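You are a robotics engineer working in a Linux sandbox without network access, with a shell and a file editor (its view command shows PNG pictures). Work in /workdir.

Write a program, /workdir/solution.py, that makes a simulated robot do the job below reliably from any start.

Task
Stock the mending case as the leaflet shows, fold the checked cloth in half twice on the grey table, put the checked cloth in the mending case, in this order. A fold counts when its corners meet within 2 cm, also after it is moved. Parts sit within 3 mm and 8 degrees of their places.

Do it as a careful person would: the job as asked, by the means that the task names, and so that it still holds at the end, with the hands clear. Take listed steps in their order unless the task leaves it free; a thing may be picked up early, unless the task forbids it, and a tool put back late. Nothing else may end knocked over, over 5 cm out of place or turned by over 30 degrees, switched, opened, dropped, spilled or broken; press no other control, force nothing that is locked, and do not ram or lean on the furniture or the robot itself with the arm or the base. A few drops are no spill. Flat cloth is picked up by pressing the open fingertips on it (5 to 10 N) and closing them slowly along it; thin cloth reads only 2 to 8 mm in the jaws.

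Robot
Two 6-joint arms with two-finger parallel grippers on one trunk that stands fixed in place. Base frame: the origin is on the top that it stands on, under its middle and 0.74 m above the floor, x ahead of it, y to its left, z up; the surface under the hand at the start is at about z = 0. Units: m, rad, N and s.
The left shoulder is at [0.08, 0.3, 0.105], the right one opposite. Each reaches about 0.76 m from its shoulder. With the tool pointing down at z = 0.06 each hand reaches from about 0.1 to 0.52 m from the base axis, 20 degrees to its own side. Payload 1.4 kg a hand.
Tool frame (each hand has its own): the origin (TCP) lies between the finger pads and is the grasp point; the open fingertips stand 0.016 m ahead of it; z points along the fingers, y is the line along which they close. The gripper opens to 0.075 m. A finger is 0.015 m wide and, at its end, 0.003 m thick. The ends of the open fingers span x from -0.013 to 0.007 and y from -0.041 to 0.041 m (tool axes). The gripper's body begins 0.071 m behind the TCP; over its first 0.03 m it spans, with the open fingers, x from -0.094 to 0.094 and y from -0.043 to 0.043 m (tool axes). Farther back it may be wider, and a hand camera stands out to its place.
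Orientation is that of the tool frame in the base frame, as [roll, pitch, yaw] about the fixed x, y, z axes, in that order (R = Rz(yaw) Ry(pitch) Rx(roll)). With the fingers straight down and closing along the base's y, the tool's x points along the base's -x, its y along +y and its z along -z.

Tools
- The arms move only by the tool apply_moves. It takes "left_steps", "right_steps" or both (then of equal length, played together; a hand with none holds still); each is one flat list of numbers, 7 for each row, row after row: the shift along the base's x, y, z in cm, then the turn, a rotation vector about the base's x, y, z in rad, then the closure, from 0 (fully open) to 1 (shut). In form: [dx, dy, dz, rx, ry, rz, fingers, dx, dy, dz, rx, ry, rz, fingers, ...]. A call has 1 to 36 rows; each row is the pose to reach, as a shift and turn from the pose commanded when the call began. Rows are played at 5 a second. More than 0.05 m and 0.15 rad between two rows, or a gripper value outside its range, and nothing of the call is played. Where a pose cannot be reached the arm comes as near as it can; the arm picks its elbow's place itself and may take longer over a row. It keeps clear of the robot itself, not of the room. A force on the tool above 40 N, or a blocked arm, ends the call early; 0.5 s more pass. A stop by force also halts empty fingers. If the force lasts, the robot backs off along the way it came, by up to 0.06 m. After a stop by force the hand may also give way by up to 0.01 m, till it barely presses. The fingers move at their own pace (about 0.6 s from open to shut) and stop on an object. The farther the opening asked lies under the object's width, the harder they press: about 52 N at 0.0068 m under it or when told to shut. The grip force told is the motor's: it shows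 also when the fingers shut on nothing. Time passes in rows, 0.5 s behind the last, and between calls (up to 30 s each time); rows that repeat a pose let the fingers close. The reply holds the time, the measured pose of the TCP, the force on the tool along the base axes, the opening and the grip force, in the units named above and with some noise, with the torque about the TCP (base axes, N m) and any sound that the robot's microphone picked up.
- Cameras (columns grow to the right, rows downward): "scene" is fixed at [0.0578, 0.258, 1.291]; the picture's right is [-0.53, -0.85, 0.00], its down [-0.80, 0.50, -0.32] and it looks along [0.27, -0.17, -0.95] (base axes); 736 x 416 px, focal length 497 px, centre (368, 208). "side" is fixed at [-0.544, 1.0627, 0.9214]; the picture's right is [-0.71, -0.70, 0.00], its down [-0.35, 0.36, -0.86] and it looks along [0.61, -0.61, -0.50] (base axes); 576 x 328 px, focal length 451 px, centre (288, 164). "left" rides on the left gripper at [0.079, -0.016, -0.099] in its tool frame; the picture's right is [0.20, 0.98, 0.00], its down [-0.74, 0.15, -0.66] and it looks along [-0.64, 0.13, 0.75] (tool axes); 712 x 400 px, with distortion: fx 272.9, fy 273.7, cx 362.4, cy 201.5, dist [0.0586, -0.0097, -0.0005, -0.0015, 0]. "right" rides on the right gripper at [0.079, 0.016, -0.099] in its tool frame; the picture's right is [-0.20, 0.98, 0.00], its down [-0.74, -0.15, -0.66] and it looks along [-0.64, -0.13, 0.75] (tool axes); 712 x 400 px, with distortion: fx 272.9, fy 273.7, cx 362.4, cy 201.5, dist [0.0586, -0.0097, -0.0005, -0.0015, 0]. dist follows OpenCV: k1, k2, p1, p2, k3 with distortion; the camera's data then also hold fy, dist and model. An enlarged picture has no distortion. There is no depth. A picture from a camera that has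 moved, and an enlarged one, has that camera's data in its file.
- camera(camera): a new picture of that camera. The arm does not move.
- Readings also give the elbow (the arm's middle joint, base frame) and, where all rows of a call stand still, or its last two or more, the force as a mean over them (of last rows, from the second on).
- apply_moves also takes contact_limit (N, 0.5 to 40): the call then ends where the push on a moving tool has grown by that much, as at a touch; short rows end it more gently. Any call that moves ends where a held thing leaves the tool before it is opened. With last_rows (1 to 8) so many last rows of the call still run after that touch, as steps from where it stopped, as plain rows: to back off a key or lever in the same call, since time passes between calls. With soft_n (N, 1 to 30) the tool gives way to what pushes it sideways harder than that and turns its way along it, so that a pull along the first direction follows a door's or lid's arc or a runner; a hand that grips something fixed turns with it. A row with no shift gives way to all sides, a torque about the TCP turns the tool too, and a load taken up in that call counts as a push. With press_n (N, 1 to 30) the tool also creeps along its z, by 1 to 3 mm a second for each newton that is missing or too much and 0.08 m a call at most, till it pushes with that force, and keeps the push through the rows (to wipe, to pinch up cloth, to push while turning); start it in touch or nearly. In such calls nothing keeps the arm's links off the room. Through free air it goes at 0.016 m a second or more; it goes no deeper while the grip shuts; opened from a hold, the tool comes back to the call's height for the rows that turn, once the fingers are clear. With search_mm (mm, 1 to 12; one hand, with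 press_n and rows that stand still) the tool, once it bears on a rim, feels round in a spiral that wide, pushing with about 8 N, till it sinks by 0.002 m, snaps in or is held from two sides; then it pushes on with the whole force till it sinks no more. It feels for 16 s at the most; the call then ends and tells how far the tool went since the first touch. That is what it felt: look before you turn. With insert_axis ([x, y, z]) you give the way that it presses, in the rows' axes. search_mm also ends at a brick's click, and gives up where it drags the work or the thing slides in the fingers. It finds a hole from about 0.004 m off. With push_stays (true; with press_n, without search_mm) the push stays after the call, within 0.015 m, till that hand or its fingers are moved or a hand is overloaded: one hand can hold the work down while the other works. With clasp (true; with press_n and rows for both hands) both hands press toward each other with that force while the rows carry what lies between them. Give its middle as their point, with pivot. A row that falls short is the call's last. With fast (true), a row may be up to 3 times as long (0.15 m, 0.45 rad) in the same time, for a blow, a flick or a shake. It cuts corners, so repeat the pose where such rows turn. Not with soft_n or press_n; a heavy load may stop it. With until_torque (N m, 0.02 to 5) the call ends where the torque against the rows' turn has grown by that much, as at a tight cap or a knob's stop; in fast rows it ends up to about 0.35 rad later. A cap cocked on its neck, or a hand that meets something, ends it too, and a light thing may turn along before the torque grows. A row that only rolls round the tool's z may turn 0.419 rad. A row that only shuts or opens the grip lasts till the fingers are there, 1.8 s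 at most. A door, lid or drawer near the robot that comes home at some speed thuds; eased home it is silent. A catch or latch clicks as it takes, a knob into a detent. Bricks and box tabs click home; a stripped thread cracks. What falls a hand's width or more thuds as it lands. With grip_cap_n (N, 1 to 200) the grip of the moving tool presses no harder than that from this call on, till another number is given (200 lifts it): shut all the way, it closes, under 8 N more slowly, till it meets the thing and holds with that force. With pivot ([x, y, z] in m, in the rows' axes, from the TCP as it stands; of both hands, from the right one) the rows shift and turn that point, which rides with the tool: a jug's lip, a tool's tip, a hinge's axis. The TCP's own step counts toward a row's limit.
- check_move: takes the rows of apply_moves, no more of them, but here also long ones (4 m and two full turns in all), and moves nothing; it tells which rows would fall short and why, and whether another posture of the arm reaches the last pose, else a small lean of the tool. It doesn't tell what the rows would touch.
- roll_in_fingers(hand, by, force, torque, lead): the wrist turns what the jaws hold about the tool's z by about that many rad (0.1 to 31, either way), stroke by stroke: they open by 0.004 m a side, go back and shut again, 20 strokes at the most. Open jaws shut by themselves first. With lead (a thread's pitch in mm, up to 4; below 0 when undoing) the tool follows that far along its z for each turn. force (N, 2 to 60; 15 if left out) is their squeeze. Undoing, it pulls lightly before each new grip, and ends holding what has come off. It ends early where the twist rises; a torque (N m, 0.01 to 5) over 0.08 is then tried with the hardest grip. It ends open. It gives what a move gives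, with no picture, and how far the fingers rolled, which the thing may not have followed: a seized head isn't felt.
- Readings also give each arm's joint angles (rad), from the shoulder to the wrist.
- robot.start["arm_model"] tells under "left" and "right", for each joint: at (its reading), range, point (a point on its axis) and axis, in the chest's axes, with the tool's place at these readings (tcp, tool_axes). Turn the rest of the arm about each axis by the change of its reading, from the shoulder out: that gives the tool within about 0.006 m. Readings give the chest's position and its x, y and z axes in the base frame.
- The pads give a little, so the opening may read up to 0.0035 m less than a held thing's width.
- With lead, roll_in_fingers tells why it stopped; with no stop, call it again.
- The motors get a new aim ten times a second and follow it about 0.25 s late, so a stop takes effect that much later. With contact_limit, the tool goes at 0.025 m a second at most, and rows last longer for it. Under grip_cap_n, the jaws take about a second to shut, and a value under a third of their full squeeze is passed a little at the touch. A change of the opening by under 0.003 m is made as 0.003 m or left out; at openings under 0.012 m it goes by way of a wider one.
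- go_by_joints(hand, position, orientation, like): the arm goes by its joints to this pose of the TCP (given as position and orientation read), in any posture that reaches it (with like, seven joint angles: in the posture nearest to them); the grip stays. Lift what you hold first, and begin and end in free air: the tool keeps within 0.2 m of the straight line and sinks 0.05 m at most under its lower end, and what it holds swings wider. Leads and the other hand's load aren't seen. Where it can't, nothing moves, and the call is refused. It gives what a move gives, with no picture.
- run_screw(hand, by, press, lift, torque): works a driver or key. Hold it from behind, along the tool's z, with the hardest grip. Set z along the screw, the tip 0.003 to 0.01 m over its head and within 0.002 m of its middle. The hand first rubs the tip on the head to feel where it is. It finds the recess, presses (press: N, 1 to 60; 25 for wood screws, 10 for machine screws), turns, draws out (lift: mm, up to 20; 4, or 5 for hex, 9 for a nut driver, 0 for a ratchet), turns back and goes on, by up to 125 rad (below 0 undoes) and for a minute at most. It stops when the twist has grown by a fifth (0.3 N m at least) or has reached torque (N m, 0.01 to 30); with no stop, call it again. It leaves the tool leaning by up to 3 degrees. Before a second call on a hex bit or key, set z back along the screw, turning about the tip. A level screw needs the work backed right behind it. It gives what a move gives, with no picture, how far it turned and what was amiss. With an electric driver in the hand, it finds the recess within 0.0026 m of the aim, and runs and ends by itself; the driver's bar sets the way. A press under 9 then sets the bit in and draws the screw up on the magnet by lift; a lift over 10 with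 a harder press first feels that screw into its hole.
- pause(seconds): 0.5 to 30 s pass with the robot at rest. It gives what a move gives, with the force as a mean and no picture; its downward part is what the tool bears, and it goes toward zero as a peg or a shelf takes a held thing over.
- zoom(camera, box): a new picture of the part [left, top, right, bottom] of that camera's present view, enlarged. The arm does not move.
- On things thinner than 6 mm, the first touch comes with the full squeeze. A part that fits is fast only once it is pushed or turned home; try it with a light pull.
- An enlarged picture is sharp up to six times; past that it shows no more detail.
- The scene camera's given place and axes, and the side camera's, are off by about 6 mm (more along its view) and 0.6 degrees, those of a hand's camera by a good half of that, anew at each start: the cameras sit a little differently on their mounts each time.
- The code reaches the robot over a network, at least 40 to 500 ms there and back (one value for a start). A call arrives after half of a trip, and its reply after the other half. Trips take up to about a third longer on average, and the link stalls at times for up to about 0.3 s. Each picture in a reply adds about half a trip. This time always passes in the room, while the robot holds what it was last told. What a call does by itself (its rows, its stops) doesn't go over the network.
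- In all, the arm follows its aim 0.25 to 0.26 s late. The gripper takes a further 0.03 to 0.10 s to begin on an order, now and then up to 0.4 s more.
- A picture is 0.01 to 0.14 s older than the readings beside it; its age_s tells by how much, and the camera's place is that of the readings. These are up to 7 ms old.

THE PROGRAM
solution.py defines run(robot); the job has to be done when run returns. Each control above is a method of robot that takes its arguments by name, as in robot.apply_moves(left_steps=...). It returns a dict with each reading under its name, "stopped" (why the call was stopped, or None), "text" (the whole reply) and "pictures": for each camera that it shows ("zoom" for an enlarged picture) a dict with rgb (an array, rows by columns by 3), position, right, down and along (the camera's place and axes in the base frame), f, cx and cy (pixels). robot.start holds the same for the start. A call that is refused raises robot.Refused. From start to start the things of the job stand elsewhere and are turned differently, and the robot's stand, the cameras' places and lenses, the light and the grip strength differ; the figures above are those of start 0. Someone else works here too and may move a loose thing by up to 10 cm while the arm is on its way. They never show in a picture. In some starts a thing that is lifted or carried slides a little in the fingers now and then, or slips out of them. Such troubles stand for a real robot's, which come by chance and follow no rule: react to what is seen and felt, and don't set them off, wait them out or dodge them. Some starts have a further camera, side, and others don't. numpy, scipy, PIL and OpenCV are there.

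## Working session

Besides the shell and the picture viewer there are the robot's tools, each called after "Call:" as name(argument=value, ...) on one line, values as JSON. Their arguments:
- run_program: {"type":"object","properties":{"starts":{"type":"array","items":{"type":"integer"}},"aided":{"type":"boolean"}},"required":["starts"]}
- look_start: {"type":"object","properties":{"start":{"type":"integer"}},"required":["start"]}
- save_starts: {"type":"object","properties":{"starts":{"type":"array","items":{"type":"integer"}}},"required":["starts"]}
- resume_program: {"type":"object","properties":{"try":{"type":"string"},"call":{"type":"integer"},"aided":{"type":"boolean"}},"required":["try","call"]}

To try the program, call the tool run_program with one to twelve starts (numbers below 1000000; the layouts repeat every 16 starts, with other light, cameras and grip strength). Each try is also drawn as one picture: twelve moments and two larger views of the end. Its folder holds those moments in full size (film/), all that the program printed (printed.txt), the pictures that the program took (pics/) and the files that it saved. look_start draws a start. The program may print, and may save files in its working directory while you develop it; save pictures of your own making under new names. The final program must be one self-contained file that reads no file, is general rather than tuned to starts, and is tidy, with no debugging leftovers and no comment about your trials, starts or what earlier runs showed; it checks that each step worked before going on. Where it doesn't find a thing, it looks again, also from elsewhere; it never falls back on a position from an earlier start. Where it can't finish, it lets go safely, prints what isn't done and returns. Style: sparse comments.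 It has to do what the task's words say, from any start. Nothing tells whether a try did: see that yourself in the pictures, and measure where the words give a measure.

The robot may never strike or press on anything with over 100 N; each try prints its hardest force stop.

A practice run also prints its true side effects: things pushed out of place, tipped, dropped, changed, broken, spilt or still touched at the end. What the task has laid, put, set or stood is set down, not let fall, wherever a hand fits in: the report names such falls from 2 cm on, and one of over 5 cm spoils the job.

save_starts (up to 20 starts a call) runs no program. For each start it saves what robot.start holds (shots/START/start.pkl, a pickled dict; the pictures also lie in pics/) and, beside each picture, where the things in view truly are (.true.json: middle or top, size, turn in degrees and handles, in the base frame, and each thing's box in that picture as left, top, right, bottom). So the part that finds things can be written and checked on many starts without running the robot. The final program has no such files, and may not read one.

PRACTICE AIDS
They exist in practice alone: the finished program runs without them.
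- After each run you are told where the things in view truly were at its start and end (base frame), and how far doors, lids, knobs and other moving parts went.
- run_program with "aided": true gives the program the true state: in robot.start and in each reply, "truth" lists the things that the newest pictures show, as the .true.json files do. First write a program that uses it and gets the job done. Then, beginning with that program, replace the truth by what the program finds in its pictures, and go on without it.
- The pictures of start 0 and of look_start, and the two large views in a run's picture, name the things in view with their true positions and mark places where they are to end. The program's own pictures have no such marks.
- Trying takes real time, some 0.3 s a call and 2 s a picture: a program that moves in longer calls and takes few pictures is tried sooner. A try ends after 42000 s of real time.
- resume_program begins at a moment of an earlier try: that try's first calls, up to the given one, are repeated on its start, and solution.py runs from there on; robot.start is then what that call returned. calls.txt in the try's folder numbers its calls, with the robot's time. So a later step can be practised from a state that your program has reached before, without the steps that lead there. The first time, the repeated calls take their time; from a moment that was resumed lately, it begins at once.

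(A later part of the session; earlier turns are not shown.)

```bash
cd /workdir && cat x/c10.py && cat mock.py && cat src/dev_hooks.py && cat cg cg2
```

```text
def run(robot):
  try:
    n,rig=ready(robot); T.update(stow_tilt=.4,now=1,room=1); virtual_parts(rig); f=Folder(rig)
    f.survey(); f.fold(1); save_state(f,rig,'fold1'); f.fold(2); save_state(f,rig,'fold2')
    f.arrange(flat(apply(f.tray,.26*X)),-X,-Y,.025); save_state(f,rig,'slid'); f.stow(); f.survey()
  except Exception as e: dev('CRASH',repr(e),[(x.name,x.lineno) for x in traceback.extract_tb(e.__traceback__)])
"""mock.py starts...: dry-run the built solution.py's cloth main with ideal kinematics and vision"""
import sys,pickle,os,types,numpy as np
src=open('/workdir/solution.py').read()
for n in map(int,sys.argv[1:]):
    M=types.ModuleType('sol'); sys.modules['sol']=M; G=M.__dict__; exec(compile(src,'solution.py','exec'),G)
    start=pickle.load(open(f'/workdir/shots/{n}/start.pkl','rb')); os.makedirs('/tmp/mock',exist_ok=True); os.chdir('/tmp/mock')
    R=G['Rotation']; pose=G['pose']
    class Robot:
        class Refused(Exception): pass
        def __init__(s):
            s.start=start; s.r={k:v for k,v in start.items() if k!='pictures'}; s.r['text']=''; s.r['stopped']=None
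        def apply_moves(s,**k):
            for h in ('left','right'):
                if h+'_steps' in k:
                    rows=np.array(k[h+'_steps']).reshape(-1,7); d=np.diff(np.vstack([np.zeros(7),rows]),axis=0)
                    assert len(rows)<=36 and np.isfinite(rows).all()
                    if np.linalg.norm(d[:,:3],axis=1).max()>5 or np.linalg.norm(d[:,3:6],axis=1).max()>.15: raise s.Refused('row too long')
                    l=rows[-1]; s.r[h+'_position']=np.array(s.r[h+'_position'])+l[:3]/100
                    s.r[h+'_orientation']=(R.from_rotvec(l[3:6])*R.from_euler('xyz',s.r[h+'_orientation'])).as_euler('xyz'); s.r[h+'_finger_gap']=max(.075*(1-l[6]),.003)
            s.r['clock']+=len(rows)/5+.8; return dict(s.r)
        def check_move(s,**k): return dict(text='')
        def pause(s,**k): return dict(s.r)
        def camera(s,**k): return dict(s.r)
        def go_by_joints(s,**k): return dict(s.r)
    G['Arm'].look=lambda s,p=None:None; G['Rig'].look=lambda s,p=None:None
    G['find_corner']=lambda v,g,*a,**k:g; G['dev_now']=lambda *a:None; G['save_state']=lambda *a:None; G['true_corners']=lambda r:None
    def fs(views,room):
        f=sys._getframe(1).f_locals['self']
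        return f.sheet or G['Sheet'](pose(G['apply'](room.case,[.1,.36,0]),G['rot'](.2*G['Z'])),[.34,.34],.93)
    G['find_sheet']=fs; G['cloth_evidence']=lambda v,p:np.ones(len(p))
    for f in ('left_behind',): G[f]=lambda *a:False
    G['run'](Robot()); print('==',n); os.system("grep -v '^[0-9]* [0-9]*s    ' log.txt | grep -E 'TIGHT|CRASH|slide|END|TROUBLE' | cut -c1-210")


import pickle, time, sys, traceback
np.set_printoptions(precision=4, suppress=True, linewidth=250)
D = dict(n=0, clock=0, truth=[], log=None, views=None, nv=0, all={})
def dev(*a, level=1):
    if D['log'] is None: D['log'] = open('log.txt', 'w')
    def f(x):
        if isinstance(x, (np.ndarray, float, np.floating)): return np.round(np.asarray(x, float), 1 if np.nanmax(np.abs(x), initial=0) > 3.2 else 4)
        return x
    if level <= 2: print(f"{D['n']} {D['clock']:.0f}s", ' ' * (level - 1) * 3, *map(f, a), file=D['log'], flush=True)
def keep(view, camera):
    if D['views'] is None: D['views'] = open('views.pkl', 'wb')
    rig = camera.rig; arm = getattr(rig, camera.name) if camera.name != 'scene' else None
    who = [f.name for f in traceback.extract_stack()[-7:-2] if f.name not in ('look', 'take')]
    view.number = D['nv']; D['nv'] += 1
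    pickle.dump(dict(n=D['n'], camera=camera.name, focal=view.focal, centre=view.centre, frame=view.frame, cast=view.cast, screens=view.screens, truth=D['truth'], who=who,
                     case=rig.room.case, table=rig.room.table, leaflet=rig.room.leaflet, tool=arm and arm.tool, mount=arm and arm.mount, gap=arm and arm.gap, read=arm and arm.read_joints(),
                     held=arm and arm.held and (arm.held.name, arm.held.foot, arm.held.axis), parts=[(p.name, p.foot, p.axis, p.known) for p in rig.room.parts]), D['views']); D['views'].flush()
    dev('view', view.number, camera.name, who[-1], level=2)
def note_call(rig, control, arguments, reply):
    D['n'] += 1; D['clock'] = reply.get('clock', D['clock'])
    if control in ('zoom', 'camera'): D['truth'] = reply.get('truth', []); rig.room.case is not None and true_corners(rig)
    if control == 'apply_moves':
        extra = [l for l in reply['text'].split('\n') if not l.startswith(('left_', 'right_', 'clock', 'chest', 'truth')) and 'joints allow' not in l]
        opts = {k: v for k, v in arguments.items() if 'steps' not in k}
        for h in ('left', 'right'):
            if h + '_steps' in arguments:
                dev('move', h[0], len(arguments[h + '_steps']) // 7, opts or '', place(getattr(rig, h).tool) * 1000, 'F', reply[h + '_contact_force'], 'gap', reply[h + '_finger_gap'], reply[h + '_finger_force'], *extra, level=1 if extra and not opts else 2)
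def save_state(obj, rig, tag):
    robot, rig.robot = rig.robot, None
    def plain(o, memo={}):
        return o
    class P(pickle.Pickler):
        def persistent_id(self, o):
            return o.__name__ if isinstance(o, type) and globals().get(o.__name__) is o and o.__module__ == Rig.__module__ else None
    with open(f'state_{tag}.pkl', 'wb') as f: P(f).dump(obj)
    rig.robot = robot; dev('STATE', tag)
def load_state(data):
    import io
    class U(pickle.Unpickler):
        def persistent_load(self, name): return globals()[name]
    return U(io.BytesIO(data)).load()
def resume(robot):
    st = load_state(STATE); rig = getattr(st, 'rig', st); rig.robot = robot; rig.call('pause', seconds=.5)
    for a in rig.arms:
        a.opening = a.gap if a.read('finger_force') < 3 else 0
        if norm(place(a.aim) - place(a.read_pose)) > .012: a.retake_aim()
    return st, rig
def dev_cloth(tag):
    for c in D['truth']:
        if c['name'] == 'checked cloth':
            C = np.array(c['own_corners']) * 1000; d = np.sort(norm(C[:, None] - C)[np.triu_indices(4, 1)]); d = d[d < 120]
            show = lambda v: ','.join(str(int(round(x))) for x in v)
            if len(d) == 2:
                text = ' '.join(f'{i}{j}:{show(C[j, :2] - C[i, :2])} z{show(C[[i, j], 2])}' for i in range(4) for j in range(i + 1, 4) if norm(C[i] - C[j]) < 120)
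            elif len(d) == 6: text = f'@{show(C[:, :2].mean(0))} ' + ' '.join(show(x - flat(C.mean(0))) for x in C)
            else: text = ' '.join(map(show, C))
            dev('cloth', tag, '|', text, '| max', int(d.max(initial=0)), c['top_z'], c['lies_open'])
def true_corners(rig):
    for c in D['truth']:
        if c['name'] == 'mending case' and 'top' in c: D['tcase'] = np.array([c['top'][0] - .18, c['top'][1], 0])
    for c in D['truth']:
        if c['name'] == 'checked cloth' and 'tcase' in D: return apply(rig.room.case, np.array(c['own_corners']) - D['tcase'])
def dev_corner(arm, corner):
    C = true_corners(arm.rig)
    if corner is None: dev('corner', arm.side, None)
    elif C is not None:
        e = (C - corner) * 1000; dev('corner', arm.side[0], traceback.extract_stack()[-3].name, *[f'{i}:{x[0]:.0f},{x[1]:.0f},{x[2]:.0f}' for i, x in enumerate(e) if norm(x) < 45])
def dev_held(arms):
    C = true_corners(arms[0].rig)
    if C is not None: dev('held', *[f'{a.side[0]}{i}:{x[0]:.0f},{x[1]:.0f},{x[2]:.0f}' for a in arms for i, x in enumerate(apply(inverse(a.tool), C) * 1000) if norm(x) < 70], 'gaps', *[a.gap * 1000 for a in arms])
def dev_now(rig, tag):
    if T.get('now'): rig.call('camera', camera='scene'); C = true_corners(rig); dev('now', tag, *[f'{x[0]:.0f},{x[1]:.0f},{x[2]:.0f}' for x in C * 1000], '|', *[f'{x[0]:.0f},{x[1]:.0f},{x[2]:.0f}' for a in rig.arms for x in [tip(a.tool) * 1000]])
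def dev_room(arm, tools):
    if not T.get('room'): return
    j = backward(arm.root, np.array(tools)); hand = np.vstack([finger_balls(arm.gap), HAND_BALLS * arm.mirror]); sets = (*LINK_BALLS, hand)
    pts = np.concatenate([apply(f, b[:, :3]) for f, b in zip(links(arm.root, j), sets)], 1)
    d = arm.room.distance(pts) - np.vstack(sets)[:, 3]; own = self_clearance(arm.side, j, hand).min(); m = np.minimum(j - LOWER, UPPER - j).min()
    if d.min() < .012 or own < .012 or m < .02: dev('TIGHT', arm.side[0], [f.name for f in traceback.extract_stack()[-6:-2]], round(d.min() * 1000), pts.reshape(-1, 3)[d.argmin()].round(2), 'own', round(own * 1000), 'range', round(m, 2))
def virtual_parts(rig):
    rig.room.parts = [Part(n, apply(rig.room.case, [*SEATS[n][:2], SEATS[n][3]])) for n in ORDER]
#!/bin/bash
for d in $(ls -d runs/$1_start* | sort -t t -k3 -n); do echo "== ${d##*start}"; W=${W:-230} ./lg ${d#runs/} "${2:-.}" | grep -Ev "STATE|check|calibrated|table|edge off|max 0 0.002" | sed 's/^[0-9]* [0-9]*s //; s/^cloth //'; done
#!/bin/bash
# cg2 RUN from-tag [regex] [starts]: log after a STATE tag
for d in $(ls -d runs/$1_start${4:-*} | sort -t t -k3 -n); do echo "== ${d##*start}"; W=${W:-210} ./lg ${d#runs/} | sed -n "/STATE $2/,\$p" | grep -E "${3:-.}" | grep -Ev "STATE|check|calibrated|table|edge off|max 0 0.002|^[0-9]* [0-9]*s corner . [a-z_]*$" | sed 's/^[0-9]* [0-9]*s //; s/^cloth //; s/corner //; s/aim_at_near_end/aim/; s/ 0\. \]/]/g'; done
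```

```bash
cd /workdir && cat src/1_geometry.py src/5_robot.py
```

```text
"""Stock the mending case, fold the checked cloth twice and lay it in the case."""
from contextlib import suppress
from functools import cached_property, partial
from itertools import product

import cv2
import numpy as np
from scipy.optimize import least_squares, linear_sum_assignment
from scipy.spatial.transform import Rotation, Slerp

PI = np.pi
X, Y, Z = np.eye(3)


class Trouble(Exception):
    """A step did not work."""


class Stopped(Trouble):
    """The robot broke off a move."""


# ---------------------------------------------------------------- geometry

def norm(v):
    return np.linalg.norm(v, axis=-1)


def unit(v):
    return v / np.maximum(norm(v), 1e-9)[..., None]


def rot(vector):
    return Rotation.from_rotvec(vector).as_matrix()


def rotvec(matrix):
    return Rotation.from_matrix(matrix[..., :3, :3]).as_rotvec()


def pose(position, matrix=np.eye(3)):
    position = np.asarray(position, float)
    frame = np.zeros(np.broadcast_shapes(position.shape[:-1], matrix.shape[:-2]) + (4, 4))
    frame[..., :3, :3], frame[..., :3, 3], frame[..., 3, 3] = matrix[..., :3, :3], position, 1
    return frame


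def place(frame):
    return frame[..., :3, 3]


def apply(frame, points):
    points = np.asarray(points, float)
    if frame.ndim == 2:
        return points @ frame[:3, :3].T + place(frame)
    return points @ frame[:, :3, :3].swapaxes(1, 2) + place(frame)[:, None]


def inverse(frame):
    return np.linalg.inv(frame)


def shifted(frame, by):
    return pose(by) @ frame


def backed(tools, distance):
    return tools @ pose(-distance * Z)


def nudged(frame, change):
    return pose(place(frame) + change[:3], rot(change[3:6]) @ frame[:3, :3])


def flat(v):
    return v * [1, 1, 0]


def heading(v):
    return np.arctan2(v[..., 1], v[..., 0])


def grid(*axes):
    return np.stack(np.meshgrid(*axes, indexing='ij'), -1).reshape(-1, len(axes)).astype(float)


def span(reach, step):
    return np.arange(-round(reach / step), round(reach / step) + 1) * step


def line(start, end, step=.02, turn=.1, rows=1):
    """Poses on the straight way from start (left out) to end."""
    change = np.r_[place(end) - place(start), rotvec(end @ inverse(start))]
    rows = int(np.ceil(max(norm(change[:3]) / step, norm(change[3:]) / turn, rows)))
    return [nudged(start, change * (i + 1) / rows) for i in range(rows)]


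# -------------------------------------------------------------- kinematics

ROOTS = {'left': pose([.06, .3, .105]), 'right': pose([.06, -.3, .105])}
DOWN = np.diag([-1., 1., -1.])
WRIST = np.array([-.044, 0, -.1663])
CAMERA = pose([.078, .017, -.0997], rot([-.5154, -.632, 1.6906]))
TIP = .016
OPEN = .075
LOWER = np.array([-2.583, -1.536, -1.536, -3.107, -1.536, -2.059])
UPPER = np.array([2.583, 2.059, 1.483, -.035, 1.536, 2.059])


def hand_down(yaw, lean=0.):
    """Fingers down, camera looking along yaw; a positive lean points them ahead."""
    return rot(np.multiply.outer(yaw, Z)) @ rot(-np.multiply.outer(lean, Y)) @ DOWN


def tip(tools):
    return place(tools) + TIP * tools[..., :3, 2]


def at_tip(points, matrices):
    return backed(pose(points, matrices), TIP)


def swung(tool, turns):
    """The tool turned about its fingertips."""
    return at_tip(tip(tool), rot(turns) @ tool[:3, :3])


def links(root, joints):
    """Frames of upper arm, forearm, wrist and tool for rows of joint angles."""
    def turn(i, axis):
        return rot(np.multiply.outer(joints[..., i], axis))
    upper = root @ pose(0 * Z, turn(0, Z)) @ pose([.02, 0, 0], turn(1, Y))
    fore = upper @ pose([0, 0, .264], turn(2, Y))
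    wrist = fore @ pose([.245, 0, .06], turn(3, Y))
    tool = wrist @ pose([0, 0, -.074], turn(4, -X) @ turn(5, -Z) @ DOWN) @ pose(-WRIST)
    return upper, fore, wrist, tool


def forward(root, joints):
    return links(root, joints)[3]


def backward(root, tool):
    """Joint angles for tool poses; NaN where the arm is too short."""
    tool = inverse(root) @ tool
    wrist = place(tool) + tool[..., :3, :3] @ WRIST
    swing = heading(wrist)
    rest = rot(-np.multiply.outer(swing, Z)) @ tool[..., :3, :3] @ DOWN
    pitch = np.arctan2(rest[..., 0, 2], rest[..., 2, 2])
    bend = np.arcsin(np.clip(rest[..., 1, 2], -1, 1))
    roll = -np.arctan2(rest[..., 1, 0], rest[..., 1, 1])
    out = norm(flat(wrist)) - .02 + .074 * np.sin(pitch)
    up = wrist[..., 2] + .074 * np.cos(pitch)
    fore = np.hypot(.245, .06)
    cosine = (out ** 2 + up ** 2 - .264 ** 2 - fore ** 2) / (2 * .264 * fore)
    fold = np.where(abs(cosine) < 1, np.arccos(np.clip(cosine, -1, 1)), np.nan)
    shoulder = np.arctan2(out, up) - np.arctan2(fore * np.sin(fold), .264 + fore * np.cos(fold))
    elbow = fold - np.arctan2(.245, .06)
    return np.stack([swing, shoulder, elbow, pitch - shoulder - elbow, bend, roll], -1)


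def sag(joints):
    """How far the joints give under the arm's weight, unseen by the motors."""
    upper, fore, hand = np.cumsum(joints[..., 1:4], -1).T
    wrist = -1.42 * np.sin(hand)
    elbow = wrist + 1.28 * np.sin(fore) + 4.38 * np.cos(fore)
    return np.array([elbow + 7.44 * np.sin(upper), elbow, wrist]).T * [.0008, .0008, .009] @ np.eye(6)[1:4]


def in_range(joints, margin=.015):
    bent = joints[..., 2] > -1.15 + 2 * margin
    return ((joints > LOWER + margin) & (joints < UPPER - margin)).all(-1) & bent


def finger_thickness(z):
    return np.interp(z, [-.055, -.014, TIP], [.028, .007, .003])


FINGER = np.array([[.007, -.066], [.007, TIP], [-.005, TIP], [-.049, -.027], [-.097, -.049],
                   [-.097, -.066]])


def finger_balls(gap):
    """Balls (x, y, z, radius) along the rims of both fingers, in the tool frame."""
    rim = np.vstack([np.linspace(a, b, int(norm(b - a) / .007) + 1, endpoint=False)
                     for a, b in zip(FINGER[:-1], FINGER[1:])])
    inset = np.c_[np.clip(rim[:, 0], -.094, .0055), np.minimum(rim[:, 1], TIP - .0015)]
    return np.array([[x, side * (gap / 2 + y), z, .0015] for x, z in inset for side in (1, -1)
                     for y in (.0015, finger_thickness(z) - .0015)])


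HAND_BALLS = np.vstack([
    grid(np.linspace(-.083, -.005, 4), np.linspace(-.038, .038, 4), [-.079], [.015]),
    grid([-.044], [0], [-.11, -.14, -.166], [.036]),
    grid(np.linspace(0, .065, 6), [.013], [-.112], [.008]),
    [[.091, .019, -.111, .019]]])
LINK_BALLS = (grid([0], [0], np.linspace(0, .264, 9), [.042]),
              np.linspace([0, 0, .03, .05], [.245, 0, .06, .04], 7),
              np.array([[.045, 0, -.074, .042], [.07, 0, -.074, .032], [.035, 0, -.03, .035]]))


# --------------------------------------------------------------- the robot

PLAY = np.array([.003, .0015, .0015, .005, .005, .005])
STIFFNESS = np.array([80, 80, 80, 10, 10, 10])
QUIVER = np.array([.004, .012, -.011, .011, .005, 0])
BULK = np.array([[-.005, 0, -.012, .045], [-.04, 0, -.065, .065], [-.044, 0, -.13, .04],
                 [.03, 0, -.11, .025], [.088, 0, -.11, .035]])


def picture_frame(picture):
    axes = np.array([picture['right'], picture['down'], picture['along']]).T
    return pose(picture['position'], Rotation.from_matrix(axes).as_matrix())


def screened(points, eye, centres, radii):
    """Which points lie behind any of the balls."""
    along = unit(points - eye) @ (centres - eye).T
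    aside = norm(centres - eye) ** 2 - along ** 2
    return ((aside < radii ** 2) & (along > 0) & (along < norm(points - eye)[:, None])).any(1)


class Camera:
    def __init__(self, rig, name):
        self.rig, self.name = rig, name
        picture = rig.call('camera', camera=name)['pictures'][name]
        self.frame, self.size = picture_frame(picture), np.array(picture['rgb'].shape[1::-1])
        self.focal, self.centre = picture['f'], np.array([picture['cx'], picture['cy']])
        self.cast = tint(grey_of(picture['rgb'])) - TABLE_TINT

    def pixels(self, local):
        return self.centre + self.focal * local[..., :2] / np.maximum(local[..., 2:], .005)

    def take(self, frame, screens, points=None):
        """A view of the points, or of all that the camera sees, and the frame given with it."""
        middle = half = self.size / 2
        if points is not None:
            pixels = np.clip(self.pixels(apply(inverse(frame), points)), 0, self.size)
            half = half * max((np.ptp(pixels, axis=0) / self.size).max(), 1 / 6)
            middle = np.clip((pixels.min(0) + pixels.max(0)) / 2, half, self.size - half)
        box = np.r_[middle - half, middle + half].round().astype(int).tolist()
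        picture = self.rig.call('zoom', camera=self.name, box=box)['pictures']['zoom']
        view = View(picture['rgb'], picture['f'], (picture['cx'], picture['cy']), frame, self.cast, screens)
        return view, picture_frame(picture)


class Arm:
    """One arm. Poses are true ones; only aim, the commanded pose, is in the motors' terms."""

    def __init__(self, rig, side):
        self.rig, self.room, self.side, self.root = rig, rig.room, side, ROOTS[side]
        self.camera = Camera(rig, side)
        self.take_reading()
        self.aim = self.read_pose
        self.mount = self.given_mount = inverse(self.aim) @ self.camera.frame
        self.offsets = np.zeros(6)
        self.opening = OPEN
        self.held = None
        self.mirror = np.array([1, 1 if side == 'right' else -1, 1, 1])

    def read(self, key):
        return np.array(self.rig.reading[f'{self.side}_{key}'], float)

    def take_reading(self):
        self.read_pose = pose(self.read('position'), Rotation.from_euler('xyz', self.read('orientation')).as_matrix())

    def read_joints(self):
        return backward(ROOTS[self.side], self.read_pose)

    def true_joints(self, read_pose):
        joints = backward(ROOTS[self.side], read_pose) + self.offsets
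        return joints + sag(joints)

    @property
    def joints(self):
        return self.true_joints(self.read_pose)

    @property
    def tool(self):
        return forward(self.root, self.joints)

    @property
    def goal(self):
        return forward(self.root, self.true_joints(self.aim))

    @property
    def gap(self):
        return float(self.read('finger_gap'))

    @property
    def other(self):
        return self.rig.left if self is self.rig.right else self.rig.right

    def outward(self, point):
        return unit(flat(point - place(self.root)))

    def reaches(self, tools, margin=.015):
        return in_range(backward(self.root, tools) - self.offsets, margin)

    def aim_for(self, tools):
        joints = backward(self.root, np.array(tools))
        return forward(ROOTS[self.side], joints - sag(joints - sag(joints)) - self.offsets)

    def look(self, points=None):
        fingers = [[[x, side * (self.gap / 2 + y), z] for x, z in FINGER for y in (0, finger_thickness(z))]
                   for side in (1, -1)]
        body = grid([-.098, 0], [-.06, .06], [-.064, -.09])
        screens = [apply(inverse(self.mount), corners) for corners in (*fingers, body)]
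        view, given = self.camera.take(self.tool @ self.mount, screens, points)
        self.read_pose = given @ inverse(self.given_mount)
        view.frame = self.tool @ self.mount
        keep(view, self.camera)  #D
        return view

    def bulk(self, joints):
        """Centres and radii of a few large balls that hold the whole arm."""
        sets = (*LINK_BALLS, BULK)
        centres = [apply(frame, balls[:, :3]) for frame, balls in zip(links(self.root, joints), sets)]
        return np.concatenate(centres, -2), np.vstack(sets)[:, 3]

    def apart(self, joints, other_joints):
        (mine, radii), (theirs, _) = self.bulk(joints), self.other.bulk(other_joints)
        return (norm(mine[..., None, :] - theirs[..., None, :, :]) - radii - radii[:, None]).min((-1, -2))

    def clearance(self, tools, gap=None, held=None, without=None, alone=False):
        """The least room round the arm at each tool pose; -1 where it is out of reach."""
        joints = backward(self.root, np.array(tools))
        reached = in_range(joints - self.offsets)
        room = np.full(len(joints), -1.)
        if not reached.any():
            return room
        frames = links(self.root, joints[reached])
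        hand = np.vstack([finger_balls(max(self.gap, self.opening) if gap is None else gap),
                          HAND_BALLS * self.mirror])
        if held is not None:
            hand = np.vstack([hand, held.balls()])
        sets = (*LINK_BALLS, hand)
        points = np.concatenate([apply(frame, balls[:, :3]) for frame, balls in zip(frames, sets)], 1)
        around = np.minimum(self.room.distance(points, without), points[..., 2] + .004) - np.vstack(sets)[:, 3]
        near = [around.min(1), self_clearance(self.side, joints[reached], hand)]
        if not alone:
            near.append(self.apart(joints[reached], self.other.joints))
        room[reached] = np.min(near, 0)
        return room

    def sweep(self, stops):
        """Closely spaced tool poses on a way through the stops along which the joints turn evenly."""
        way = [stops[:1]]
        for start, end in zip(stops, stops[1:]):
            first, last = backward(self.root, np.array([start, end]))
            count = int((abs(last - first) * [.4, .4, .4, .3, .2, .13]).sum() / .012) + 2
            tools = forward(self.root, np.linspace(first, last, count))
            tools[:, 2, 3] = np.maximum(tools[:, 2, 3], np.linspace(start[2, 3], end[2, 3], count))
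            way.append(tools[1:])
        return np.concatenate(way)

    def raised(self, tool, height):
        """A reachable pose above the tool, leaning out or drawn in where it has to be."""
        outward = self.outward(place(tool))
        choices = np.array([nudged(tool, np.r_[height * Z - pull * outward, lean * np.cross(outward, Z)])
                            for pull in (0, .02, .05, .1) for lean in (0, .15, .3, .5, .8)])
        return next(iter(choices[self.reaches(choices, .03)]), tool)

    def ways(self, start, end):
        yield [start, end]
        for height in (.05, .07, .09, .11, .13, .16, .2):
            yield [start, *(self.raised(tool, max(height - tool[2, 3], 0)) for tool in (start, end)), end]
        ends = backward(self.root, np.array([start, end]))
        for spread in np.linspace(.1, .7, 120):
            first, last = forward(self.root, ends + self.rig.random.normal(0, spread, (2, 6)) * [1, 1, 1, 1, .3, 1])
            yield [start, self.raised(first, .04), self.raised(last, .04), end]

    def travel(self, end, margin=.014):
        """Go to a pose through free air."""
        start = self.tool
        at_ends = np.maximum(self.clearance([start, end], held=self.held), [-.06, -.01]) - .002
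        for stops in self.ways(start, end):
            if (self.clearance(stops[1:], held=self.held) < min(0, *at_ends)).any():
                continue
            way = self.sweep(stops)
            gone = np.r_[0, np.cumsum(norm(np.diff(place(way), axis=0)))]
            needed = np.minimum(margin, np.minimum(at_ends[0] + .15 * gone, at_ends[1] + .15 * (gone[-1] - gone)))
            if (self.clearance(way, held=self.held) >= needed)[gone > .004].all() and self.allows(paced(way)):
                return self.follow(paced(way))
        raise Trouble(f'the {self.side} arm has no free way')

    def allows(self, tools, opening=None):
        """Whether the robot's own check passes these rows."""
        tools = np.array(tools)[np.unique(np.linspace(0, len(tools) - 1, 30).astype(int))]
        steps = self.steps(self.aim_for(tools), np.full(len(tools), self.opening if opening is None else opening))
        text = self.rig.call('check_move', **steps)['text']
        dev('check', text[:200], level=1 if 'fall short' in text else 3)  #D
        return 'fall short' not in text

    def steps(self, aims, openings):
        turns = rotvec(aims @ inverse(self.aim))
        for last, turn in zip(turns, turns[1:]):
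            if norm(turn - last) > PI:
                turn -= 2 * PI * unit(turn)
        rows = np.c_[100 * (place(aims) - place(self.aim)), turns, np.clip(1 - openings / OPEN, 0, 1)]
        return {f'{self.side}_steps': rows.ravel().tolist()}

    def follow(self, tools, openings=None, **options):
        return self.rig.play({self: (tools, openings)}, **options)

    def glide(self, end, step=.015, **options):
        return self.follow(line(self.goal, end, step) + [end], **options)

    def withdraw(self, distance=.055):
        """Draw the hand back along its fingers, or lift it where that is out of reach."""
        end = backed(self.goal, distance)
        self.glide(end if self.reaches(end, 0) else self.raised(self.goal, distance), .01)

    def quiver(self, tools, strengths):
        """Follow the poses with a small shake of all joints, which cancels their friction."""
        shake = np.outer(strengths * (-1) ** np.arange(len(tools)), QUIVER)
        self.follow([*forward(self.root, backward(self.root, np.array(tools)) + shake), tools[-1], tools[-1]])

    def settle(self, end, step=.015):
        way = line(self.goal, end, step)
        self.quiver(way + [end] * 8, np.r_[np.zeros(len(way)), np.linspace(1.9, .5, 8)])

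    def pressing(self, tool, force):
        """The pose to command so that the soft joints press the fingertips down with this force."""
        joints = backward(self.root, tool)
        levers = (tip(forward(self.root, joints + 1e-4 * np.eye(6))) - tip(tool))[:, 2] / 1e-4
        return forward(self.root, joints - force * levers / STIFFNESS)

    def leaning(self, tools):
        """The poses, smoothly leant outward about the fingertips where they are out of reach."""
        leans, rows = np.arange(0, 1.2, .03), np.arange(len(tools))
        axes = np.cross(self.outward(tip(np.array(tools))), Z)
        needed = np.array([leans[self.reaches(swung(tool, np.outer(leans, axis)), .04).argmax()]
                           for tool, axis in zip(tools, axes)])
        needed = (needed - .05 * abs(rows[:, None] - rows)).max(1)
        return [swung(tool, lean * axis) for tool, lean, axis in zip(tools, needed, axes)]

    def set_opening(self, opening, rows=2, **options):
        start = min(self.gap, OPEN) if self.opening < self.gap - .002 else self.opening
        openings = np.r_[np.linspace(start, opening, rows + 1)[1:], opening, opening]
        return self.follow([self.goal] * len(openings), openings, **options)

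    def retake_aim(self):
        """Command the present pose anew: pressing and stops leave the commanded one uncertain."""
        self.aim = self.read_pose
        with suppress(Trouble):
            self.rig.call('go_by_joints', hand=self.side, position=self.read('position').tolist(),
                          orientation=self.read('orientation').tolist(), like=self.read('joint angles').tolist())

    def viewpoints(self, target, distances, count=400, margin=.02):
        """Free tool poses from which the camera has the target in front of the fingers."""
        draw = self.rig.random.uniform
        yaw = heading(self.outward(target)) + draw(-1.9, 1.9, count) * draw(.2, 1, count)
        tilts = rot(draw(-.4, .4, (count, 3)) * [1, 1, 0])
        matrices = tilts @ hand_down(yaw, draw(-.35, .35, count))
        sight = place(self.mount) + np.outer(draw(*distances, count), self.mount[:3, :3] @ unit(Z - .33 * Y))
        tools = pose(target - (matrices @ sight[..., None])[..., 0], matrices)
        return tools[self.clearance(tools, held=self.held) > margin]

    def sees(self, tools, points):
        """Which points the camera has in view, beside the fingers, at each tool pose."""
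        shares = self.camera.pixels(apply(inverse(tools @ self.mount), points)) / self.camera.size
        across, down = abs(shares[..., 0] - .5), shares[..., 1]
        return (across < .45) & (down > .06) & (down < .38 + across)

    def effort(self, tools):
        return abs(backward(self.root, tools) - self.joints) @ [1, 1, .7, .5, .5, .3]

    def go_to_any(self, tools):
        for tool in tools[:8]:
            with suppress(Trouble):
                return self.travel(tool)
        raise Trouble(f'the {self.side} arm cannot get there')

    def stand_aside(self, points):
        """Leave the scene camera's sight of the points, and the room above them."""
        joints = np.array([[swing, *posture, 0, 0] for swing in span(1.8, .15) for posture in
                           ((-.5, .15, -.6), (-.9, .35, -.45), (-.3, -.3, -.7), (.1, .1, -.9))])
        tools = np.concatenate([[self.tool], forward(self.root, joints)])
        tools = tools[self.clearance(tools, held=self.held) > .03]
        eyes = place(self.rig.scene.frame), points.mean(0) + 9 * Z
        hidden = [sum(screened(points, eye, centres, radii + spare).mean() for eye, spare in zip(eyes, (.015, .08)))
                  for centres, radii in map(self.bulk, backward(self.root, tools))]
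        tools = tools[np.argsort(np.array(hidden) + .002 * self.effort(tools))]
        if len(tools) and self.effort(tools[0]) > .01:
            self.go_to_any(tools)

    def calibrate(self, sightings):
        """Fit joint offsets, camera mount and root to pairs of joint readings and camera frames."""
        readings, cameras = map(np.array, zip(*sightings))
        doubt = np.r_[[.04] * 6, [.004] * 3, [.006] * 3, .02, .02, .005, .012, .012, 1e-4]

        def model(unknown):
            return unknown[:6], nudged(self.given_mount, unknown[6:12]), nudged(ROOTS[self.side], unknown[12:])

        def misses(shares):
            offsets, mount, root = model(shares * doubt)
            miss = backward(root, cameras @ inverse(mount)) - readings - offsets - sag(readings + offsets)
            miss = np.nan_to_num(miss / PLAY, nan=50)
            return np.r_[(miss / (1 + (norm(miss)[:, None] / 6) ** 2) ** .4).ravel(), shares]
        fit = least_squares(misses, np.zeros(18))
        self.offsets, self.mount, self.root = model(fit.x * doubt)
        dev('calibrated', self.side, fit.x * doubt * 1000, 'rms', np.sqrt((fit.fun[:-18].reshape(-1, 6) ** 2).mean(0)) * PLAY * 1000, level=1 if len(sightings) > 8 else 2)  #D


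def paced(way, step=.035, turn=.12):
    """Rows along closely spaced poses, slow at both ends."""
    strides = np.maximum(norm(np.diff(place(way), axis=0)) / step, norm(rotvec(way[1:] @ inverse(way[:-1]))) / turn)
    gone = np.r_[0, np.cumsum(strides + 1e-9)]
    count = int(gone[-1]) + 4
    speeds = np.minimum(np.minimum(np.arange(count) + 1, count - np.arange(count)), 4)
    marks = np.interp(np.cumsum(speeds) / speeds.sum() * gone[-1], gone, np.arange(len(way)))
    places = np.array([np.interp(marks, np.arange(len(way)), axis) for axis in place(way).T]).T
    turns = Slerp(np.arange(len(way)), Rotation.from_matrix(way[:, :3, :3]))(marks)
    return [*pose(places, turns.as_matrix()), way[-1]]


class Rig:
    """The robot with its arms and cameras."""

    def __init__(self, robot):
        self.robot, self.reading, self.room = robot, robot.start, Room()
        self.random = np.random.default_rng(0)
        self.scene = Camera(self, 'scene')
        self.left, self.right = self.arms = Arm(self, 'left'), Arm(self, 'right')

    def call(self, control, **arguments):
        try:
            reply = getattr(self.robot, control)(**arguments)
        except self.robot.Refused as refusal:
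            dev('REFUSED', control, str(refusal))  #D
            raise Trouble(f'the robot refused {control}: {refusal}') from None
        if 'right_position' in reply:
            self.reading = reply
            for arm in self.arms:
                arm.take_reading()
        note_call(self, control, arguments, reply)  #D
        return reply

    def play(self, plans, **options):
        """Play poses and openings, given for each arm that moves. Returns whether a touch ended them."""
        rows = {}
        for arm, (tools, openings) in plans.items():
            if np.isnan(backward(arm.root, np.array(tools))).any():
                raise Trouble(f'the {arm.side} arm is too short')
            dev_room(arm, tools)  #D
            rows[arm] = arm.aim_for(tools), np.broadcast_to(arm.opening if openings is None else openings, len(tools))
        count = len(tools)
        for some in np.array_split(np.arange(count), -(-count // 24)):
            steps = {}
            for arm, (aims, openings) in rows.items():
                steps.update(arm.steps(aims[some], openings[some]))
            reply = self.call('apply_moves', **steps, **options)
            short = 'out of reach' in reply['text']
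            for arm, (aims, openings) in rows.items():
                arm.aim, arm.opening = aims[some[-1]], openings[some[-1]]
                if reply['stopped'] or short and norm(place(arm.aim) - place(arm.read_pose)) > .015:
                    arm.aim = arm.read_pose
                    if 'contact_limit' not in options:
                        raise Stopped(reply['stopped'] or f'the {arm.side} arm fell short')
            if reply['stopped']:
                return True
        return False

    def carry(self, ways, step=.012):
        """Move the hands in step through their lists of poses."""
        rows = {arm: [arm.goal] for arm in ways}
        for stops in zip(*ways.values()):
            count = max(len(line(rows[arm][-1], stop, step, .07)) for arm, stop in zip(ways, stops))
            for arm, stop in zip(ways, stops):
                rows[arm] += line(rows[arm][-1], stop, 1, PI, count)
        self.play({arm: (arm.leaning(tools[1:] + tools[-1:]), None) for arm, tools in rows.items()})

    def look(self, points=None):
        """A view from the scene camera with the arms masked out."""
        screens = [ring(centre, radius, 10)[0] for arm in self.arms for centres, radii in [arm.bulk(arm.joints)]
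                   for centre, radius in zip(apply(inverse(self.scene.frame), centres), radii)]
        view, _ = self.scene.take(self.scene.frame, screens, points)
        keep(view, self.scene)  #D
        return view


def varied(arm, tools, seen):
    """The tool poses, first those whose posture differs most from the postures seen."""
    joints = backward(arm.root, tools)
    novelty = np.min([norm((joints - old) * [1.5, 1.5, 1, 1, 1.5, .45]) for old in seen], 0)
    return tools[np.argsort(.12 * arm.effort(tools) - novelty)]


def calibrate_on_case(arm, centre):
    """Calibrate an arm on views of the case, taken from all over the area round centre."""
    case, draw = arm.room.case, arm.rig.random.uniform
    board = apply(case, grid([0, .06], [-.1, 0, .1], [BOARD]))
    sightings, postures = [], []
    arm.set_opening(.015)
    for _ in range(22):
        places = centre + draw([-.15, -.18, .125 if len(sightings) < 3 else .105], [.15, .18, .19], (2500, 3))
        yaws = heading(board.mean(0) + .1 * arm.outward(centre) - places) + draw(-2, 2, 2500)
        tools = pose(places, rot(draw(-.4, .4, (2500, 3)) * [1, 1, 0]) @ hand_down(yaws, draw(-.3, .7, 2500)))
        tools = tools[arm.sees(tools, board).all(1)]
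        tools = tools[arm.clearance(tools) > .035]
        arm.go_to_any(varied(arm, tools, postures) if postures else tools[np.argsort(arm.effort(tools))])
        postures.append(arm.joints)
        view = arm.look(apply(case, rectangle(-.05, .3, .14, 0)) if len(sightings) > 2 else None)
        camera = fit_case(view, spot_case(view, case) if len(sightings) < 5 else case, .008)
        if camera is not None:
            sightings.append((arm.read_joints(), case @ camera))
            arm.calibrate(sightings)
        if len(sightings) == 11:
            break
    if len(sightings) < 5:
        raise Trouble(f'the {arm.side} hand does not see the case well enough')


def learn_room(rig):
    """Find table, leaflet and case, and calibrate the scene camera and both arms on the case."""
    room = rig.room

    def find_furniture(view):
        (room.table, _), (leaflet, merit) = find_table(view), find_leaflet(view)
        room.leaflet = leaflet if merit > .35 else None
        dev('table', place(room.table), 'leaflet', place(leaflet), merit)  #D

    find_furniture(rig.look())
    for sideways in (-.25, 0, -.45, .25):
        area = grid(np.linspace(.18, .55, 8), sideways + span(.24, .04), [0])
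        for arm in rig.arms:
            arm.stand_aside(area)
        overview = rig.look()
        room.case = find_case(overview)
        if room.case is not None:
            break
    else:
        raise Trouble('the mending case was not found')
    from_scene = fit_case(rig.look(apply(room.case, rectangle(-.05, .32, .14, 0))), room.case, .006)
    if from_scene is not None:
        seen = rig.scene.frame @ inverse(from_scene)
        room.case = pose(place(room.case), rot(heading(seen[:3, 0]) * Z))
        overview.frame = rig.scene.frame = room.case @ from_scene
    find_furniture(overview)
    calibrate_on_case(rig.left, apply(room.case, [.06, .34, 0]))
    rig.left.stand_aside(grid(np.linspace(.1, .55, 8), np.linspace(-.4, .35, 12), [0]))
    calibrate_on_case(rig.right, apply(room.case, [.07, -.05, 0]))
```

```bash
cd /workdir && cat ed.py && python3 - <<'E'
from ed import *
f='src/7_cloth.py'
sub(f,"""        def way_for(arm, spot):
            points = apply(motions, [middle + spot])[:, 0]
            yaws = heading(arm.outward(points.mean(0))) + heading(motions[:, :3, 0]) - turn / 2
            return arm.leaning(at_tip(points, hand_down(yaws)))

        def ease(ways):
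            return min(min(arm.clearance(shifted(np.array(way), .004 * Z), 0, alone=True).min(), .006)
                       - .001 * norm(place(way[-1] - arm.root)) for arm, way in ways.items())

        ways = max(({arm: way_for(arm, spot) for arm, spot in team.items()} for team in teams), key=ease)
""","""        def way_for(arm, spot, twist):
            points = apply(motions, [middle + spot])[:, 0]
            yaws = heading(arm.outward(points.mean(0))) + heading(motions[:, :3, 0]) - turn / 2 + twist
            return np.array(arm.leaning(at_tip(points, hand_down(yaws))))

        def ease(ways):
            return min(min(arm.clearance(shifted(way, .012 * Z), 0, alone=True).min(), .014)
                       - .001 * round(norm(tip(way[-1]) - place(arm.root)), 3) for arm, way in ways.items())

        ways = max(({arm: way_for(arm, spot, twist) for arm, spot in team.items()}
                    for twist in (0, .5, -.5, 1, -1) for team in teams), key=ease)
""")
sub(f,"self.beside + [.28, .125, 0]","self.beside + [.29, .125, 0]")
E
python3 bx.py x/c10.py && python3 mock.py 0 13 2 6 9
```

```text
def sub(f,a,b,n=1):
    p='/workdir/src/'+f; s=open(p).read(); assert s.count(a)>=1,(f,a[:60]); assert n==0 or s.count(a)==n,(f,a[:60],s.count(a)); open(p,'w').write(s.replace(a,b))
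def between(f,a,b,new):
    """replace from a up to (not including) b; b=None: to the end"""
    p='/workdir/src/'+f; s=open(p).read(); assert s.count(a)==1,(f,a,s.count(a)); i=s.index(a); j=len(s) if b is None else s.index(b,i+1); open(p,'w').write(s[:i]+new+s[j:])
2090 lines
15 26s  slide [0.3    0.1698 0.    ] -0.2 left right expect sheet [300. 170.] 0.00 [340. 340.] 0.93
31 60s  TIGHT r ['fold', 'make', 'until_held', 'pinch'] 4 [ 0.49 -0.02  0.03] own 186 range 0.34
32 62s  TIGHT r ['make', 'until_held', 'pinch', 'squeeze'] 4 [ 0.49 -0.02  0.03] own 176 range 0.26
33 66s  TIGHT r ['until_held', 'pinch', 'go', 'carry'] 8 [ 0.49 -0.01  0.03] own 178 range 0.27
62 143s  CRASH Trouble('there is no room to slide the cloth') [('run', 2088), ('fold', 1954), ('arrange', 1945), ('slide', 1925)]
5 3s  TIGHT r ['stand_aside', 'go_to_any', 'travel', 'follow'] -29 [ 0.15 -0.72  0.29] own 153 range 0.22
16 31s  slide [0.3  0.03 0.  ] -0.2 left right expect sheet [300.  30.] 0.00 [340. 340.] 0.93
67 153s  TIGHT l ['run', 'fold', 'arrange', 'slide'] 83 [0.49 0.13 0.17] own 2 range 0.53
70 164s  slide [ 0.28  -0.005  0.   ] 1.5708 left expect sheet [261. -11.] 1.57 [166. 333.] 1.00
78 180s  slide [ 0.28  -0.005  0.   ] 0.0 left expect sheet [280.  -5.] 1.57 [166. 333.] 1.00
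113 268s  slide [ 0.3969 -0.0413  0.    ] 1.5708 right expect sheet [442. -60.] 1.57 [166. 166.] 1.00
121 284s  slide [ 0.3969 -0.0413  0.    ] 0.0 right expect sheet [397. -41.] 1.57 [166. 166.] 1.00
15 26s  slide [0.3  0.03 0.  ] -0.2 left right expect sheet [300.  30.] 0.00 [340. 340.] 0.93
68 156s  TIGHT l ['run', 'fold', 'arrange', 'slide'] 86 [0.48 0.12 0.17] own 10 range 0.49
71 166s  slide [ 0.28  -0.005  0.   ] 1.5708 left expect sheet [261. -11.] 1.57 [166. 333.] 1.00
81 184s  slide [ 0.28  -0.005  0.   ] 0.0 right expect sheet [280.  -5.] 1.57 [166. 333.] 1.00
116 273s  slide [ 0.3984 -0.1076  0.    ] 1.5708 right expect sheet [ 398. -108.] 1.57 [166. 166.] 1.00
15 27s  slide [0.3   0.168 0.   ] -0.2 left right expect sheet [300. 168.] 0.00 [340. 340.] 0.93
31 62s  TIGHT r ['fold', 'make', 'until_held', 'pinch'] 5 [ 0.49 -0.02  0.03] own 185 range 0.33
32 64s  TIGHT r ['make', 'until_held', 'pinch', 'squeeze'] 5 [ 0.49 -0.02  0.03] own 174 range 0.25
33 68s  TIGHT r ['until_held', 'pinch', 'go', 'carry'] 9 [ 0.49 -0.02  0.03] own 177 range 0.26
61 142s  CRASH Trouble('there is no room to slide the cloth') [('run', 2088), ('fold', 1954), ('arrange', 1945), ('slide', 1925)]
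15 26s  slide [0.3  0.03 0.  ] -0.2 left right expect sheet [300.  30.] 0.00 [340. 340.] 0.93
69 161s  slide [ 0.28  -0.005  0.   ] 1.5708 right expect sheet [261. -11.] 1.57 [166. 333.] 1.00
77 179s  slide [ 0.28  -0.005  0.   ] 0.0 left expect sheet [280.  -5.] 1.57 [166. 333.] 1.00
90 207s  TIGHT r ['fold', 'make', 'until_held', 'pinch'] 3 [ 0.41 -0.22  0.05] own 210 range 0.61
91 209s  TIGHT r ['make', 'until_held', 'pinch', 'squeeze'] 1 [ 0.42 -0.22  0.05] own 208 range 0.57
92 213s  TIGHT r ['until_held', 'pinch', 'go', 'carry'] 3 [ 0.42 -0.22  0.05] own 209 range 0.58
112 267s  slide [ 0.434 -0.076  0.   ] 1.5708 right expect sheet [434. -76.] 1.57 [166. 166.] 1.00
== 0
== 13
== 2
== 6
== 9Traceback (most recent call last):
  File "<stdin>", line 3, in <module>
  File "/workdir/ed.py", line 2, in sub
    p='/workdir/src/'+f; s=open(p).read(); assert s.count(a)>=1,(f,a[:60]); assert n==0 or s.count(a)==n,(f,a[:60],s.count(a)); open(p,'w').write(s.replace(a,b))
                           ~~~~^^^
FileNotFoundError: [Errno 2] No such file or directory: '/workdir/src/src/7_cloth.py'
```

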